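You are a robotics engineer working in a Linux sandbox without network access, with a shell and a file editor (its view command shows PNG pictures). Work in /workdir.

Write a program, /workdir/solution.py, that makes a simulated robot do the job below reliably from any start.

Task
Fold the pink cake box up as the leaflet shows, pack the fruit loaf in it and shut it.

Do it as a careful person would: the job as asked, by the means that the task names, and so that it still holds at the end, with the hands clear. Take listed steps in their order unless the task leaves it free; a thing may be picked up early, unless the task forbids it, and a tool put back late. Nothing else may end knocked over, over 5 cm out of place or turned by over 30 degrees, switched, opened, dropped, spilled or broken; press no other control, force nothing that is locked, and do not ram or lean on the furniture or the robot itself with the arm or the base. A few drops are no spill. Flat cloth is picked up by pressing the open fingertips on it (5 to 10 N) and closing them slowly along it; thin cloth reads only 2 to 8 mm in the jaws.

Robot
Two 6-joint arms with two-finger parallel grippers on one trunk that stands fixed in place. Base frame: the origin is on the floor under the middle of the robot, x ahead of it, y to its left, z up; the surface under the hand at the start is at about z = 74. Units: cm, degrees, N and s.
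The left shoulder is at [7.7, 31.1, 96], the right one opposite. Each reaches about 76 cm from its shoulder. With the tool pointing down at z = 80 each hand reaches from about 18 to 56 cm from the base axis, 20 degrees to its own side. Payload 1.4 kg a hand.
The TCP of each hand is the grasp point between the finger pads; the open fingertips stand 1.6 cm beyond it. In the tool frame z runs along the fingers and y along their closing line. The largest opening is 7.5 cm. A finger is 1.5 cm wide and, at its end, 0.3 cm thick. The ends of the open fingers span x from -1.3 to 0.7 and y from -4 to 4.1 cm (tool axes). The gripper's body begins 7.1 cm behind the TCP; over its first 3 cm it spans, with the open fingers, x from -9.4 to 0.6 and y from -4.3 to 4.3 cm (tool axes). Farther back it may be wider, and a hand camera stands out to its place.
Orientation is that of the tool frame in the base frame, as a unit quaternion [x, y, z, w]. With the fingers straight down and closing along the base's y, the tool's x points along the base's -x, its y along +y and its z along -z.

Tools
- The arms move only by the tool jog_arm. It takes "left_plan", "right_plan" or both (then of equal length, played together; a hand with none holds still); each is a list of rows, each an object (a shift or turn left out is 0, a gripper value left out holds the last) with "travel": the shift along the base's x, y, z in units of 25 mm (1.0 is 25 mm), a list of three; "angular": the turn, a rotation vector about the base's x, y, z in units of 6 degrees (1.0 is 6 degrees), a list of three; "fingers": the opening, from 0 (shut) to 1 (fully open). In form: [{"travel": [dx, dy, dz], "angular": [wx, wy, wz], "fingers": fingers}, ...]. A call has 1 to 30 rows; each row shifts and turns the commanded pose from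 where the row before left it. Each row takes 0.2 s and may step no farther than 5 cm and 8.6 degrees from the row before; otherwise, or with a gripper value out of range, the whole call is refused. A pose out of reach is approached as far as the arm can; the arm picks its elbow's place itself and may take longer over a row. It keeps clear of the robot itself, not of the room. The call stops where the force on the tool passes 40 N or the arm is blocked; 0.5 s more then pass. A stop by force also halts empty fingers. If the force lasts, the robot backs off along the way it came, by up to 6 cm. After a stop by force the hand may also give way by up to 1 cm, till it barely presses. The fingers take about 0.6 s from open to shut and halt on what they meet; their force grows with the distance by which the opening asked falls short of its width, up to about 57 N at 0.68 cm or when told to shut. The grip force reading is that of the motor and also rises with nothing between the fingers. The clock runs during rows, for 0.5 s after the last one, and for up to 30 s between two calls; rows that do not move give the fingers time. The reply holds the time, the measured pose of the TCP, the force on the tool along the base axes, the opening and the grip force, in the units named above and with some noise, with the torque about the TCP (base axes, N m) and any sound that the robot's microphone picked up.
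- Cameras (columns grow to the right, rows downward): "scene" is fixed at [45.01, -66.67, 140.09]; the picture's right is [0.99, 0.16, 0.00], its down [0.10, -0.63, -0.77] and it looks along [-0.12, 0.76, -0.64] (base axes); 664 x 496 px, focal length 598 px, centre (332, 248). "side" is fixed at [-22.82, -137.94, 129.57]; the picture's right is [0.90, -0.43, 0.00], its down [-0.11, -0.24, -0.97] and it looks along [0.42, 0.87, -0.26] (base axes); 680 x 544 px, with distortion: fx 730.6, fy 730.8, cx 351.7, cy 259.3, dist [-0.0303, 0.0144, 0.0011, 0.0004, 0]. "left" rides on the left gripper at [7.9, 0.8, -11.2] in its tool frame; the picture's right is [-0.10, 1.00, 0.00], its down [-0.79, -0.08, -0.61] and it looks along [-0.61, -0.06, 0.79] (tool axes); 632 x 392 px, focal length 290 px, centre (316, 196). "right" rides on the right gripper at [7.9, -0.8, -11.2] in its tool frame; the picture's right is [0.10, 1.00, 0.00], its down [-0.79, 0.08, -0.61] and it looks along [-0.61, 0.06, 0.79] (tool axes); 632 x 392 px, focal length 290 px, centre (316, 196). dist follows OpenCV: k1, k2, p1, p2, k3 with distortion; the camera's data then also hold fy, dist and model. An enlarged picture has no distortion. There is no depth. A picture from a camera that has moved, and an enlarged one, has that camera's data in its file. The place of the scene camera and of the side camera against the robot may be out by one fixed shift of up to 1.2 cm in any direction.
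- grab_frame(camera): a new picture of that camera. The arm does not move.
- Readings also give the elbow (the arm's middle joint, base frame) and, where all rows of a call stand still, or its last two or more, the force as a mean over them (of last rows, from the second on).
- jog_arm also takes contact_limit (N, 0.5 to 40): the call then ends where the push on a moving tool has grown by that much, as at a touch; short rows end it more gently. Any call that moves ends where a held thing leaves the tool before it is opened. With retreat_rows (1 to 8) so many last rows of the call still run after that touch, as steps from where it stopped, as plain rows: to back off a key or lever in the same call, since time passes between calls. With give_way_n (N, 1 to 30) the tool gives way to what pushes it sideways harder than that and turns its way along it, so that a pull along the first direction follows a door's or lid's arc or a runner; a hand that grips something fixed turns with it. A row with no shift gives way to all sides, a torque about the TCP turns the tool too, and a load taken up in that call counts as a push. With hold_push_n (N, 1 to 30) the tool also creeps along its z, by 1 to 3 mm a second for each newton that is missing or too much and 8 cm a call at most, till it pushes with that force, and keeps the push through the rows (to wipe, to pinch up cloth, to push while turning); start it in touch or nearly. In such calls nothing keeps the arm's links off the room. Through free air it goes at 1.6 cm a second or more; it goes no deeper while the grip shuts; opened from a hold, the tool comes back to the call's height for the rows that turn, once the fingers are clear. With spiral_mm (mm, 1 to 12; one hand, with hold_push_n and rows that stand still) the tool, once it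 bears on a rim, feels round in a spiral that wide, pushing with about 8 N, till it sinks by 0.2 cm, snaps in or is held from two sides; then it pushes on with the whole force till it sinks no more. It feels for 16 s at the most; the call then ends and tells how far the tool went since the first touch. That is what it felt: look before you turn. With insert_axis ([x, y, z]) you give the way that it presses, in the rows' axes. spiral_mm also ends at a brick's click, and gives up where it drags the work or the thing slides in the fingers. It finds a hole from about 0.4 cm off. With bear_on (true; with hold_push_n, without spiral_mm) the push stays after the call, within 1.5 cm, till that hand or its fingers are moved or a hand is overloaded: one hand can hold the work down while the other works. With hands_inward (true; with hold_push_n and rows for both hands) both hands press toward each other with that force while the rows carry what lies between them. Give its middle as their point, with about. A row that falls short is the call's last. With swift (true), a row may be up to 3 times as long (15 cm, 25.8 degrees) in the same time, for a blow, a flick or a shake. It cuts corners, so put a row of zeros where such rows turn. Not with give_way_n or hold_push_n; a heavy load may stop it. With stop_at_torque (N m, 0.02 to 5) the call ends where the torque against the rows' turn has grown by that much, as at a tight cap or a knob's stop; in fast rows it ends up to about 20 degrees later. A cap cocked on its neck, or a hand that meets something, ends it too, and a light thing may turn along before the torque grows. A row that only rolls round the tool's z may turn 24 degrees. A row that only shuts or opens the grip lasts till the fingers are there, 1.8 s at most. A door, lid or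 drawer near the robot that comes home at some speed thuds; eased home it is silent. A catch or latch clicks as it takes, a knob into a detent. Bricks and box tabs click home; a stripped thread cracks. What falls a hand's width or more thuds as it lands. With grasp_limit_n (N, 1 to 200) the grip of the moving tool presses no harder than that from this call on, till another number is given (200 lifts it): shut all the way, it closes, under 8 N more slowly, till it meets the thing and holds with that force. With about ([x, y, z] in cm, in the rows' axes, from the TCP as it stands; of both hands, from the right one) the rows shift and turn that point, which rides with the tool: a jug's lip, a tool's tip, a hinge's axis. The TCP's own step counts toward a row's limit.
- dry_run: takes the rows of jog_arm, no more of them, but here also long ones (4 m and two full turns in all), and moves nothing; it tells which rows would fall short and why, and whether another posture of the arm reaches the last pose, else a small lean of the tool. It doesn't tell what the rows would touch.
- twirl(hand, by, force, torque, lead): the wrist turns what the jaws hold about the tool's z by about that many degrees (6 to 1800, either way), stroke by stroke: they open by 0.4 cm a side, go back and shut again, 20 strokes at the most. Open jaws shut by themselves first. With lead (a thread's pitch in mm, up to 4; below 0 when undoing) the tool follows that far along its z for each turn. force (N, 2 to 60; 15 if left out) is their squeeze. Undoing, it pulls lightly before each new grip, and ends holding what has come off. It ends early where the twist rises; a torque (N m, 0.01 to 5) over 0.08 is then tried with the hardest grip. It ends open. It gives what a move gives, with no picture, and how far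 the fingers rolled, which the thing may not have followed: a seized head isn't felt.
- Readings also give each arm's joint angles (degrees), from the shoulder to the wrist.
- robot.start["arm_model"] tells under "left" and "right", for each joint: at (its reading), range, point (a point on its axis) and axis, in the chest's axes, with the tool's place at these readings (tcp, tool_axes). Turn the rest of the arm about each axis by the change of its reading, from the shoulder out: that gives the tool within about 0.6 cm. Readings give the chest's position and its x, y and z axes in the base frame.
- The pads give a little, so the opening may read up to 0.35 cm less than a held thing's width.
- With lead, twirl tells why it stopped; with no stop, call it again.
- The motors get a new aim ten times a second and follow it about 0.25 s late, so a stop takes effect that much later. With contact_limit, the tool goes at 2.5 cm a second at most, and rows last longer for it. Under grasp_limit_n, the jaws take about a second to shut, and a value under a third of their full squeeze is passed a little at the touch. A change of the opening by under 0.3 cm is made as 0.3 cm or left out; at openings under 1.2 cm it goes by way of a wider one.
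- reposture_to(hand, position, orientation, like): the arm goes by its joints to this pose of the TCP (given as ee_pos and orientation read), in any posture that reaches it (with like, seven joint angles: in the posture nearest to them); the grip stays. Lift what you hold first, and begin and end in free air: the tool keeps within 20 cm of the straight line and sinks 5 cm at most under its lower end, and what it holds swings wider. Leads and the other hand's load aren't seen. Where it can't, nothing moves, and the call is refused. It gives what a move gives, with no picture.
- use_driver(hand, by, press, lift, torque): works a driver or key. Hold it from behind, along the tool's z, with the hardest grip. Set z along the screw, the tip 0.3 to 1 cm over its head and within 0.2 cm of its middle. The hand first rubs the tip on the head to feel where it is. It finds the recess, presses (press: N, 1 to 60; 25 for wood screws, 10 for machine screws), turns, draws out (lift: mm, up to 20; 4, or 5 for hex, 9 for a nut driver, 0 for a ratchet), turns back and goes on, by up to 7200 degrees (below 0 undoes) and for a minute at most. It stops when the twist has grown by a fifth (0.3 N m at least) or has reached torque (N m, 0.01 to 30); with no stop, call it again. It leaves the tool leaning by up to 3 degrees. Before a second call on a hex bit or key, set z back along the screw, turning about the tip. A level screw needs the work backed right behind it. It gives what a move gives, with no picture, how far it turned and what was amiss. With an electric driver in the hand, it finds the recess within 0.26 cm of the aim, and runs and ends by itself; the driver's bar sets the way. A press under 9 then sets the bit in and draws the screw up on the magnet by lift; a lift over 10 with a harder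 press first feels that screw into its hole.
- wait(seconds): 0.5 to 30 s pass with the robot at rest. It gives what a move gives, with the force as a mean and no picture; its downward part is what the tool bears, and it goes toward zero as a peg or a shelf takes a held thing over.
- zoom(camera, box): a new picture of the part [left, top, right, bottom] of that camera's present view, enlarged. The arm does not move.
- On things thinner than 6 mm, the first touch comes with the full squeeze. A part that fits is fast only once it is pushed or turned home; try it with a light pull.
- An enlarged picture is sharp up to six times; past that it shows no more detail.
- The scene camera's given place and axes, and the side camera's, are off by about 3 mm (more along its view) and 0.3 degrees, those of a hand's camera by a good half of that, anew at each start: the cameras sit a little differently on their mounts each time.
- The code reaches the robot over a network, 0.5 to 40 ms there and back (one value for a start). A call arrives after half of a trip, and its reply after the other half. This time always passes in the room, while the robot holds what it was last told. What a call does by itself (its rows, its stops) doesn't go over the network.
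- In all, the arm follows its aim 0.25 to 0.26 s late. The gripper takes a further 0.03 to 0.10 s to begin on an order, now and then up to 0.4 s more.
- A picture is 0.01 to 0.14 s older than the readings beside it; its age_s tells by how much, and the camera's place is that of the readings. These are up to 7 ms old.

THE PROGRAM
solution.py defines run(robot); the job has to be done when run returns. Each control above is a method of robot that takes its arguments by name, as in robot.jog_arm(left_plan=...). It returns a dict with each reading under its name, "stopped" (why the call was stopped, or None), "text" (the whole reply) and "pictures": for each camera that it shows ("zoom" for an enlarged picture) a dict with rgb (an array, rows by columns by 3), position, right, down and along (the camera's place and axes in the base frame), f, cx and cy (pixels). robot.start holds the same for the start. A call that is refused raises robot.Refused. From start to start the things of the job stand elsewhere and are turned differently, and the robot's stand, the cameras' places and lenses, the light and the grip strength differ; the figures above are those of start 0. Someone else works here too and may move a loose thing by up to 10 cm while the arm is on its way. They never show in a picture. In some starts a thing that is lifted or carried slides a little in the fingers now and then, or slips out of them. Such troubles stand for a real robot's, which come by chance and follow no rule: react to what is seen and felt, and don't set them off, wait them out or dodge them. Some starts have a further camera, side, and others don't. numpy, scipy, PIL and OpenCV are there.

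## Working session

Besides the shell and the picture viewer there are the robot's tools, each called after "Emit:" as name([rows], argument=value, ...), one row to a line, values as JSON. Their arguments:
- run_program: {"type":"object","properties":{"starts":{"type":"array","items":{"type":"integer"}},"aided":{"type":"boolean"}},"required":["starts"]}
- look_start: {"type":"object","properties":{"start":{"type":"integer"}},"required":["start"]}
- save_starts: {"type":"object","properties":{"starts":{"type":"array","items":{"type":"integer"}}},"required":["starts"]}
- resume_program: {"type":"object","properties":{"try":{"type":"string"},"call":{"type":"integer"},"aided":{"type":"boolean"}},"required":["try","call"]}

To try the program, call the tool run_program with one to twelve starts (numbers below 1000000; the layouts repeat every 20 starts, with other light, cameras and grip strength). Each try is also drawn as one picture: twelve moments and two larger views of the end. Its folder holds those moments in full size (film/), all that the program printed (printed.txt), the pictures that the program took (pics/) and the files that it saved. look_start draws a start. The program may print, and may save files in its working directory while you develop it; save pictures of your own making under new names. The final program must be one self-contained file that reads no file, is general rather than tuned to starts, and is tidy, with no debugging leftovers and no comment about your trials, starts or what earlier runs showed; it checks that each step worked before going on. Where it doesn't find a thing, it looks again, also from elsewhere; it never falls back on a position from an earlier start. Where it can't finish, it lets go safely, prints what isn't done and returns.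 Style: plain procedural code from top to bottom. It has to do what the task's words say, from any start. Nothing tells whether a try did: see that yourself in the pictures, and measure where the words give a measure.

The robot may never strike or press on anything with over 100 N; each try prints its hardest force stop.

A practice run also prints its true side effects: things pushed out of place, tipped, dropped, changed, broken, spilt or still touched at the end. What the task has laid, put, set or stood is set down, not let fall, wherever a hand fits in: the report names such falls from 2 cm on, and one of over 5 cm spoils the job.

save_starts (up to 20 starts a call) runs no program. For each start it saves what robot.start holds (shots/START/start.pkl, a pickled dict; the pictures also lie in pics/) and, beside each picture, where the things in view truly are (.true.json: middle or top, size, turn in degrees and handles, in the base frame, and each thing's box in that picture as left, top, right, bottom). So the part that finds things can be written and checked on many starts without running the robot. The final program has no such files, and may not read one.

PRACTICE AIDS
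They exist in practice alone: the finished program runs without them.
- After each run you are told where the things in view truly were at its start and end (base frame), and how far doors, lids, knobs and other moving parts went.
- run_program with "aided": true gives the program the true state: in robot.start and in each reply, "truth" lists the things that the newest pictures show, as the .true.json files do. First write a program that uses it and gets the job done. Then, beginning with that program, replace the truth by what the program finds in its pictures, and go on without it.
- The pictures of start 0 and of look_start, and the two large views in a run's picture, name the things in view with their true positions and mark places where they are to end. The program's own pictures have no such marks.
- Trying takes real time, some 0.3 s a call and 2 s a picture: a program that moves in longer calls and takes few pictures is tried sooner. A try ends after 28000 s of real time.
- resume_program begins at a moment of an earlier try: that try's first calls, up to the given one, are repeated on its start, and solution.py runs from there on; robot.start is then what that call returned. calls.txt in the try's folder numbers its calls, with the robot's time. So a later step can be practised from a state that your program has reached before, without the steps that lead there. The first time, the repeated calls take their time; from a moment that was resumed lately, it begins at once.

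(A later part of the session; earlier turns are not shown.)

```bash
cd /workdir; ls; wc -l src/*.py tools/*.py
```

```text
__pycache__
mk.sh
mm.sh
pics
runs
sh.sh
shots
show.sh
solution.py
src
start0
tools
v
   79 src/dev.py
  181 src/est.py
   24 src/exp1.py
   42 src/exp2.py
   15 src/exp3.py
   25 src/find.py
   77 src/kin.py
   60 src/loaf.py
   93 src/model.py
  207 src/move.py
  103 src/see.py
  409 src/task.py
    3 tools/base.py
   18 tools/dbg.py
   10 tools/gap.py
    6 tools/m.py
  112 tools/mock.py
   15 tools/mont.py
   51 tools/opt.py
    7 tools/rect.py
   25 tools/selfc.py
   12 tools/selfc2.py
 1574 total
```

```bash
cd /workdir; cat src/model.py src/est.py src/move.py
```

```text
import cv2

TABLE = 74.0
CARD = 0.28


def sym(half):
    return half + [(-x, y) for x, y in half[::-1]]


def make_panels():
    """Panels of the flat blank in its own frame (x to its right side, y to the lid, z from mid-card):
    parent, a point on the crease, the crease's axis, outline."""
    P = {'base': (None, None, None, sym([(7.65, -5.15), (7.65, 5.15)])),
         'front': ('base', (0, -5.15), (-1, 0), sym([(7.8, -10.45), (7.8, -5.15)])),
         'top': ('front', (0, -10.45), (-1, 0), sym([(7.4, -11.13), (7.4, -10.45)])),
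         'inner': ('top', (0, -11.13), (-1, 0),
                   sym([(2.35, -16.25), (2.55, -16.55), (5.75, -16.55), (5.95, -16.25), (7.1, -16.25), (7.35, -11.13)])),
         'back': ('base', (0, 5.15), (1, 0), sym([(7.68, 5.15), (7.68, 10.46)])),
         'lid': ('back', (0, 10.46), (1, 0), sym([(7.25, 10.46), (7.25, 19.8)])),
         'flap': ('lid', (0, 19.8), (1, 0), sym([(6.7, 19.8), (5.6, 24.3)]))}
    wing = [(7.25, 11.15), (8.2, 11.3), (9.1, 11.9), (10.0, 12.85), (10.9, 14.25), (11.8, 16.15), (11.8, 17.4), (7.25, 19.1)]
    for s, n in ((1, 'R'), (-1, 'L')):
        P['side' + n] = ('base', (7.65 * s, 0), (0, -s), [(s * x, y) for x, y in
                         [(7.65, -4.85), (12.97, -4.85), (12.97, 4.85), (7.65, 4.85)]])
        P['wing' + n] = ('lid', (7.22 * s, 0), (0, -s), [(s * x, y) for x, y in wing])
        for t, m in ((-1, 'fear'), (1, 'bear')):
            P[m + n] = ('side' + n, (0, 4.82 * t), (t, 0), [(s * x, t * y) for x, y in
                        [(7.98, 4.85), (12.8, 4.85), (12.8, 8.85), (11.85, 10.83), (7.98, 10.83)]])
    out = {}
    for name, (parent, point, axis, poly) in P.items():
        poly = np.array(poly, float)
        if cv2.contourArea(poly.astype(np.float32), True) < 0:
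            poly = poly[::-1]
        out[name] = {'parent': parent, 'poly': poly,
                     'point': parent and np.r_[point, 0.0], 'axis': parent and np.r_[axis, 0.0]}
    return out


PANELS = make_panels()
CREASES = [n for n in PANELS if n != 'base']
SLOTS = [np.array([(a, -4.75), (a, -4.3), (b, -4.3), (b, -4.75)]) for a, b in ((2.38, 6.03), (-6.03, -2.38))]


def box_frame(x, y, yaw):
    return pose(turn([0, 0, 1], yaw), [x, y, TABLE + CARD / 2])


def panel_frames(B, angles):
    F = {'base': B}
    for n in CREASES:
        p = PANELS[n]
        F[n] = F[p['parent']] @ hinge(p['point'], p['axis'], angles.get(n, 0.0))
    return F


def apply(T, P):
    return np.asarray(P, float) @ T[:3, :3].T + T[:3, 3]


def camera_pose(pic):
    U, _, Vt = np.linalg.svd(np.array([pic['right'], pic['down'], pic['along']]).T)
    return pose(U @ Vt, pic['position'])


def project(pic, C, P):
    Q = (np.asarray(P, float) - C[:3, 3]) @ C[:3, :3]
    z = np.maximum(Q[..., 2], 0.5)
    return np.stack([pic['cx'] + pic['f'] * Q[..., 0] / z, pic['cy'] + pic['f'] * Q[..., 1] / z], -1) - 0.5


def outline_samples(step=0.45):
    """Points along the panels' outlines: (panel, place, outward normal, is it a cut edge)."""
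    out = {}
    for name, p in PANELS.items():
        rows = []
        for poly in [p['poly']] + (SLOTS if name == 'base' else []):
            for a, b in zip(poly, np.roll(poly, -1, 0)):
                L = np.linalg.norm(b - a)
                n = np.array([b[1] - a[1], a[0] - b[0]]) / L
                k = int(L / step)
                for t in (np.arange(k) + 0.5) / max(k, 1):
                    x = a + t * (b - a)
                    probe = tuple(x + 0.12 * n)
                    joined = poly is p['poly'] and any(
                        (o == p['parent'] or PANELS[o]['parent'] == name) and
                        cv2.pointPolygonTest(PANELS[o]['poly'].astype(np.float32), probe, False) > 0 for o in PANELS)
                    rows.append([*x, *n, not joined])
        out[name] = np.array(rows)
    return out


SAMPLES = outline_samples()


# ---------------------------------------------------------------- one estimate of box, creases, arm errors and cameras

S = {}
ANGLE_AT = {n: 3 + i for i, n in enumerate(CREASES)}
ERROR_AT = {'left': slice(17, 38), 'right': slice(38, 59)}
CAMERA_AT = {'left': slice(59, 65), 'right': slice(65, 71), 'scene': slice(71, 77), 'side': slice(77, 83)}
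TIP_CORNERS = np.array([[0.62, -3.91, 1.55], [0.62, 3.91, 1.55]])


def start_estimate():
    arm = [1.5, 1.5, 1.5, 2.5, 2.5, 2.0] + [0.8] * 3 + [0.7] * 3 + [0.5] * 3 + [0.4] * 6
    sigma = [30, 30, 180] + [0.2] * 14 + arm * 2 + ([0.13] * 3 + [0.2] * 3) * 2 + ([0.8] * 3 + [0.35] * 3) * 2
    S['x'] = np.zeros(len(sigma))
    S['P'] = np.diag(np.square(sigma))


def loosen(box=(0, 0), **creases):
    """Lets the estimate allow for what a push may have done: the box by (cm, degrees), creases by degrees."""
    d = np.zeros(len(S['x']))
    d[:3] = box[0], box[0], box[1]
    for name, s in creases.items():
        d[ANGLE_AT[name]] = s
    S['P'] = S['P'] + np.diag(d ** 2)


def expect(spread, **creases):
    """Sets the creases to the angles that they should have now."""
    for name, a in creases.items():
        i = ANGLE_AT[name]
        S['x'][i] = a
        S['P'][i, :] = S['P'][:, i] = 0
        S['P'][i, i] = spread ** 2


def box(x=None):
    return box_frame(*(S['x'] if x is None else x)[:3])


def frames(x=None):
    x = S['x'] if x is None else x
    return panel_frames(box(x), dict(zip(CREASES, x[3:17])))


def angle(name):
    return S['x'][ANGLE_AT[name]]


def error_basis(hand, q):
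    """How the arm's unknown joint offsets, sag and mounting shift and turn the tool from where it is read."""
    _, J, _ = forward(S['arm'][hand], q, True)
    return np.hstack([J, (J * J[2] * 1.9)[:, 1:4], np.eye(6), J * (q - [35, 30, 95, 50, 90, 0]) / 57])


def nudged(T, e):
    return pose(Rot.from_rotvec(e[3:], degrees=True).as_matrix() @ T[:3, :3], T[:3, 3] + e[:3])


def tool(hand):
    """Where the hand truly is."""
    r = S['reading']
    return nudged(read_pose(r, hand), error_basis(hand, read_joints(r, hand)) @ S['x'][ERROR_AT[hand]])


def place_camera(view, x):
    """Sets the view's camera pose from the estimate; returns its pivot and how the estimate moves it."""
    name, C = view['name'], camera_pose(view['pic'])
    D = np.zeros((6, len(x)))
    if name in HANDS:
        M = view['read']
        D[:, ERROR_AT[name]] = view['basis']
        D[:3, CAMERA_AT[name]][:, :3] = D[3:, CAMERA_AT[name]][:, 3:] = M[:3, :3]
    else:
        M = C
        D[:, CAMERA_AT[name]] = np.eye(6)
    T = nudged(M, D @ x + view['jitter'])
    view['C'] = T @ np.linalg.inv(M) @ C
    return T[:3, 3], D


def view_of(name, pic):
    view = make_view(pic)
    view.update(name=name, jitter=np.zeros(6))
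    if name in HANDS:
        view.update(read=read_pose(S['reading'], name), basis=error_basis(name, read_joints(S['reading'], name)))
    solid = cv2.morphologyEx((view['dark'] & ~view['mask']).astype(np.uint8), cv2.MORPH_OPEN, np.ones((11, 11), np.uint8))
    view['hidden'] = cv2.dilate(solid, np.ones((9, 9), np.uint8)) > 0
    place_camera(view, S['x'])
    return view


def observe(H, residual, noise):
    K = S['P'] @ H.T @ np.linalg.inv(H @ S['P'] @ H.T + noise ** 2 * np.eye(len(H)))
    S['x'] = S['x'] + K @ residual
    S['P'] = S['P'] - K @ H @ S['P']


def calibrate_mount(hand, pic):
    """Finds how the camera sits on the hand from where it shows the two open fingertips."""
    K = np.linalg.inv(read_pose(S['reading'], hand)) @ camera_pose(pic)
    g = cv2.GaussianBlur(pic['rgb'].astype(np.float32).max(2), (0, 0), 0.6)
    for corner, nominal in zip(TIP_CORNERS, project(pic, K, TIP_CORNERS)):
        x0, y0 = int(nominal[0]) - 14, int(nominal[1]) - 12
        sub = cv2.resize(g[y0:y0 + 34, x0:x0 + 28], None, fx=4, fy=4, interpolation=cv2.INTER_CUBIC)
        low, high = np.percentile(sub[-24:], 15), np.median(sub[:24])
        count, label, stats, _ = cv2.connectedComponentsWithStats((sub < (low + high) / 2).astype(np.uint8))
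        if high - low < 35 or count < 2:
            continue
        ys, xs = np.nonzero(label == 1 + np.argmax(stats[1:, 4]))
        top = np.sort(ys)[min(6, len(ys) - 1)]
        seen = np.array([x0 + (xs[ys <= top + 12].mean() + 0.5) / 4 - 0.5, y0 + (top + 0.5) / 4 - 0.5])
        if np.linalg.norm(seen - nominal) < 10:
            H = np.zeros((2, len(S['x'])))
            H[:, CAMERA_AT[hand]] = np.array([(project(pic, nudged(np.eye(4), 0.01 * e) @ K, corner) - nominal) / 0.01
                                              for e in np.eye(6)]).T
            observe(H, seen - nominal - H @ S['x'], 0.6)


def fit(views, x, reaches):
    """Fits the estimate, from x on, to the outlines in the views. Returns it with its covariance."""
    n = len(x)
    x = x.copy()
    jitter = np.concatenate([np.repeat((0.05, 0.12) if v['name'] in HANDS else (0.01, 0.01), 3) for v in views])
    prior = np.diag(np.r_[np.zeros(n), jitter ** -2.0])
    prior[:n, :n] = np.linalg.inv(S['P'])
    for v in views:
        v['jitter'] = np.zeros(6)
        place_camera(v, x)
    for reach in reaches:
        found = [match_outline(v, frames(x), reach) for v in views]
        for _ in range(3):
            F = frames(x)
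            stack = np.array(list(F.values()))
            A, g = prior.copy(), prior @ np.concatenate([S['x'] - x] + [-v['jitter'] for v in views])
            for k, (v, (R, target, ok)) in enumerate(zip(views, found)):
                pivot, D = place_camera(v, x)
                R, target, C = R[ok], target[ok], v['C']
                part, normal = R[:, 0].astype(int), R[:, 6:8]
                X = np.einsum('nij,nj->ni', stack[part, :3, :3], R[:, 1:4]) + stack[part, :3, 3]
                Q = (X - C[:3, 3]) @ C[:3, :3]
                G = v['pic']['f'] / Q[:, 2:] * np.c_[normal, -(normal * Q[:, :2]).sum(1) / Q[:, 2]] @ C[:3, :3].T
                miss = ((target - project(v['pic'], C, X)) * normal).sum(1)
                J = np.zeros((len(R), len(A)))
                J[:, n + 6 * k:n + 6 * k + 6] = twist = -np.c_[G, np.radians(np.cross(X - pivot, G))]
                J[:, :n] = twist @ D
                J[:, :3] = np.c_[G[:, :2], np.radians(np.cross(X - F['base'][:3, 3], G)[:, 2])]
                for name, i in ANGLE_AT.items():
                    T, p = F[name], PANELS[name]
                    J[:, i] = MOVED_BY[name][part] * np.radians(np.cross(X - apply(T, p['point']), G) @ (T[:3, :3] @ p['axis']))
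                noise = np.hypot(0.05 * v['pic']['f'] / Q[:, 2], 0.6) + 0.4 * (reach - 3)
                w = 0.25 / (np.hypot(0.05 * v['pic']['f'] / Q[:, 2], 0.6) * noise) / (1 + (miss / noise / 1.5) ** 2) ** 2
                A += J.T @ (w[:, None] * J)
                g += J.T @ (w * miss)
            step = np.linalg.solve(A, g)
            x += step[:n]
            for v, s in zip(views, step[n:].reshape(-1, 6)):
                v['jitter'] += s
                place_camera(v, x)
    return x, np.linalg.inv(A)[:n, :n]


def grab(name, around=None, radius=17):
    """A view from a hand camera, or from a fixed camera enlarged around a point."""
    robot = S['robot']
    if name in HANDS or around is None:
        return view_of(name, robot.grab_frame(camera=name)['pictures'][name])
    pic = robot.start['pictures'][name]
    C = camera_pose(pic)
    u, v = project(pic, C, around)
    rows, cols = pic['rgb'].shape[:2]
    h = min(radius * pic['f'] / np.linalg.norm(around - C[:3, 3]), rows / 2)
    w = h * cols / rows
    u, v = np.clip(u, w, cols - w), np.clip(v, h, rows - h)
    return view_of(name, robot.zoom(camera=name, box=[float(a) for a in (u - w, v - h, u + w, v + h)])['pictures']['zoom'])


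def look(*names, reaches=(12, 8, 5, 3, 3), radius=17):
    views = [grab(n, box()[:3, 3], radius) for n in names]
    S['x'], S['P'] = fit(views, S['x'], reaches)
    return views


# ---------------------------------------------------------------- moving the arms

TIP = np.array([0.0, 0.0, 1.6])
STIFFNESS = np.array([80.0, 80, 80, 10, 10, 10])


class Failed(Exception):
    """A step can't be done."""


def start_motion(robot):
    r = robot.start
    S.update(robot=robot, reading=r, arm={h: load_arm(r, h) for h in HANDS}, width={h: r[h + '_width'] for h in HANDS},
             lag={h: np.array([[0.45, 1.6, 1.1, 1.1, 0.45, 0.6], [-0.45, -1.9, -1.3, -1.3, -0.45, -0.6]]) for h in HANDS},
             clicks=0, command={}, goal={}, aim={}, way={}, run={}, push={}, strain={})
    for h in HANDS:
        take_over(h)


def joints(hand):
    return inverse(S['arm'][hand], read_pose(S['reading'], hand), read_joints(S['reading'], hand))[0]


def take_over(hand):
    """Starts the hand's command afresh from where it stands."""
    S['command'][hand], S['goal'][hand] = joints(hand), joints(hand)
    S['aim'][hand], S['way'][hand], S['run'][hand] = tool(hand), np.zeros(6), np.zeros(6)
    S['push'][hand], S['strain'][hand] = np.zeros(3), np.zeros(6)


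def strain(hand, q, force, ref):
    """By how many degrees the soft joints must be led for a point of the hand to push with a force."""
    T, J, _ = forward(S['arm'][hand], q, True)
    torque = np.degrees(J[:3]).T @ force + J[3:].T @ np.cross(T[:3, :3] @ ref, force)
    return np.degrees(torque / 100 / STIFFNESS)


def solve(hand, T, q):
    """The joint readings at which the hand truly has this pose, or None."""
    arm = S['arm'][hand]
    for _ in range(3):
        last = q
        q, miss = inverse(arm, nudged(T, -error_basis(hand, q) @ S['x'][ERROR_AT[hand]]), q)
        if np.abs(q - last).max() < 1:
            break
    room = np.minimum(q - arm['range'][:, 0], arm['range'][:, 1] - q)
    return q if miss < 0.01 and (room > [3, 3, 8, 3, 3, 3]).all() else None


def between(A, B, t):
    return pose(Rot.from_rotvec(t * rotvec(B[:3, :3] @ A[:3, :3].T), degrees=True).as_matrix() @ A[:3, :3],
                A[:3, 3] + t * (B[:3, 3] - A[:3, 3]))


def send(commands, widths, slips=0, **options):
    """Plays joint commands ({hand: list}) and finger openings ({hand: list}) as rows."""
    rows = {h: [] for h in commands}
    last = {h: forward(S['arm'][h], S['command'][h]) for h in commands}
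    for i in range(len(next(iter(commands.values())))):
        steps = {}
        for h in commands:
            T = forward(S['arm'][h], commands[h][i])
            steps[h], last[h] = (T[:3, 3] - last[h][:3, 3], rotvec(T[:3, :3] @ last[h][:3, :3].T)), T
        n = int(max(max(np.linalg.norm(d) / 4.8, np.linalg.norm(w) / 8.4) for d, w in steps.values())) + 1
        for h, (d, w) in steps.items():
            row = {'travel': (d / n / 2.5).tolist(), 'angular': (w / n / 6).tolist()}
            if h in widths:
                row['fingers'] = float(np.clip(widths[h][i] / 7.5, 0, 1))
            rows[h] += [row] * n
    for at in range(0, len(next(iter(rows.values()))), 30):
        r = S['reading'] = S['robot'].jog_arm(**{h + '_plan': rows[h][at:at + 30] for h in rows}, **options)
        S['clicks'] += sum(line.count('click') for line in r['text'].splitlines() if line.startswith('heard'))
        trouble = r['stopped'] or next((k + ': ' + str(r[k]) for k in r if 'out of reach' in k), None)
        if trouble and 'left the tool' in trouble and slips:
            S['command'].update({h: joints(h) for h in commands})
            return send({h: c[-1:] * 2 for h, c in commands.items()}, {h: w[-1:] * 2 for h, w in widths.items()}, slips - 1, **options)
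        if trouble:
            for h in commands:
                take_over(h)
            raise Failed(trouble)
    for h in commands:
        S['command'][h] = commands[h][-1]
        S['width'][h] = widths[h][-1] if h in widths else S['width'][h]


def follow(goals, widths=None, strains=None, free=False, rest=1, **options):
    """Leads the arms through joint goals, each command ahead of its goal by the joint's friction."""
    commands, widths = {}, {h: list(w) + [w[-1]] * rest for h, w in (widths or {}).items()}
    for h, path in goals.items():
        commands[h], c = [], S['command'][h]
        for q, lead in zip(path, strains[h] if strains else np.zeros((len(path), 6))):
            d = q - S['goal'][h]
            give = d + 0.05 * (lead - S['strain'][h])
            way = np.where(np.abs(give) > 0.01, np.sign(give), S['way'][h])
            c = np.where(way == S['way'][h], c + d - S['strain'][h], q + np.where(way > 0, *S['lag'][h])) + lead
            S['strain'][h] = lead
            S['run'][h] = np.where(way == S['way'][h], S['run'][h], 0) + np.abs(d)
            S['goal'][h], S['way'][h] = q, way
            commands[h].append(c)
        commands[h] += [c] * rest
    send(commands, widths, **options)
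    for h in goals if free else ():
        lead = S['command'][h] - joints(h)
        for j in np.nonzero(S['run'][h] > 1.5)[0]:
            lag = S['lag'][h][int(S['way'][h][j] < 0)]
            lag[j] += 0.4 * np.clip(lead[j] - lag[j], -1, 1)


def move(paths, speed=12.0, width=None, push=None, ref=TIP, **options):
    """Moves the hands together along straight lines through true poses ({hand: pose or list})."""
    paths = {h: [S['aim'][h]] + (p if isinstance(p, list) else [p]) for h, p in paths.items()}
    goals, widths = {h: [] for h in paths}, {h: [] for h in width or {}}
    opening = {h: [S['width'][h]] + list(np.broadcast_to(w, len(paths[h]) - 1)) for h, w in (width or {}).items()}
    forces = {h: np.vstack([S['push'][h], np.broadcast_to((push or {}).get(h, np.zeros(3)), (len(p) - 1, 3))])
              for h, p in paths.items()}
    strains = {h: [] for h in paths}
    for k in range(len(next(iter(paths.values()))) - 1):
        far = max(max(np.linalg.norm(p[k + 1][:3, 3] - p[k][:3, 3]) / (0.2 * speed), np.linalg.norm(forces[h][k + 1] - forces[h][k]) / 4,
                      np.linalg.norm(rotvec(p[k + 1][:3, :3] @ p[k][:3, :3].T)) / min(7.0, 1.2 * speed)) for h, p in paths.items())
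        n = max(1, int(far + 0.999))
        for h, p in paths.items():
            for t in np.arange(1, n + 1) / n:
                q = solve(h, between(p[k], p[k + 1], t), goals[h][-1] if goals[h] else S['goal'][h])
                if q is None:
                    raise Failed('the %s hand does not reach %s' % (h, p[k + 1][:3, 3].round(1)))
                goals[h].append(q)
                strains[h].append(strain(h, q, forces[h][k] + t * (forces[h][k + 1] - forces[h][k]), ref))
                if h in widths:
                    widths[h].append(opening[h][k] + t * (opening[h][k + 1] - opening[h][k]))
    for h, p in paths.items():
        S['aim'][h], S['push'][h] = p[-1], forces[h][-1]
    follow(goals, widths, strains, **options)


def settle(*hands, within=0.1):
    """Corrects free hands till they are where they are meant to be."""
    for _ in range(3):
        commands = {}
        for h in hands:
            T, A = tool(h), S['aim'][h]
            if np.linalg.norm(apply(T, TIP) - apply(A, TIP)) > within or np.linalg.norm(rotvec(T[:3, :3] @ A[:3, :3].T)) > 1.2:
                q = solve(h, A, S['goal'][h])
                if q is None:
                    continue
                miss = q - joints(h)
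                way = np.where(np.abs(miss) > 0.08, np.sign(miss), S['way'][h])
                c = np.where(way == S['way'][h], S['command'][h] + miss, q + np.where(way > 0, *S['lag'][h]))
                S['goal'][h], S['way'][h], S['run'][h] = q, way, np.zeros(6)
                commands[h] = [c] * 2
        if not commands:
            return
        send(commands, {})


def grip(rest=3, **widths):
    options = {k: widths.pop(k) for k in list(widths) if k not in HANDS}
    send({h: [S['command'][h]] * rest for h in widths}, {h: [w] * rest for h, w in widths.items()}, **options)


def posture(hand, T):
    """Joint readings for a pose, whatever the arm's present posture."""
    foot = S['arm'][hand]['point'][0]
    swing = np.degrees(np.arctan2(T[1, 3] - foot[1], T[0, 3] - foot[0]))
    for roll in (0, -80, 80):
        q = solve(hand, T, np.array([swing, 30, 90, 50, 90, roll]))
        if q is not None:
            return q
    return None


def travel(targets, height=8.0, width=None, speed=18.0):
    """Takes free hands up, over at a height above the table, and down to poses."""
    def lifted(T):
        return raised(T, max(0.0, TABLE + height - apply(T, TIP)[2]))
    move({h: lifted(S['aim'][h]) for h in targets}, speed, free=True)
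    ends = {h: posture(h, lifted(T)) for h, T in targets.items()}
    for h, q in ends.items():
        if q is None:
            raise Failed('the %s hand does not reach %s' % (h, lifted(targets[h])[:3, 3].round(1)))
    n = int(max(np.abs((q - S['goal'][h]) / [4, 4, 5, 6, 6, 7]).max() for h, q in ends.items())) + 1
    follow({h: np.linspace(S['goal'][h], q, n + 1)[1:] for h, q in ends.items()},
           {h: np.linspace(S['width'][h], w, n + 1)[1:] for h, w in (width or {}).items()}, free=True)
    S['aim'].update({h: lifted(T) for h, T in targets.items()})
    if any(not np.allclose(S['aim'][h], T) for h, T in targets.items()):
        move(targets, min(speed, 10), free=True)


def wait(seconds):
    S['reading'] = S['robot'].wait(seconds=seconds)


def hand_at(point, facing, lean=0.0, toward=0.0, ref=TIP, frame=None):
    """The tool pose, in the box's frame, with its point ref at the given point (z from the table), its camera side
    turned to the azimuth facing, and its body leaning by lean degrees to the azimuth toward."""
    R = turn([-np.sin(np.radians(toward)), np.cos(np.radians(toward)), 0], lean) @ turn([0, 0, 1], facing) @ np.diag([1.0, -1, -1])
    return (box() if frame is None else frame) @ pose(R, np.asarray(point, float) - [0, 0, CARD / 2] - R @ ref)


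def raised(T, dz):
    return pose(p=[0, 0, dz]) @ T


def tip(hand, ref=TIP):
    """Where a point of the hand is, in the box's frame with z from the table."""
    return apply(np.linalg.inv(box()) @ tool(hand), ref) + [0, 0, CARD / 2]
```

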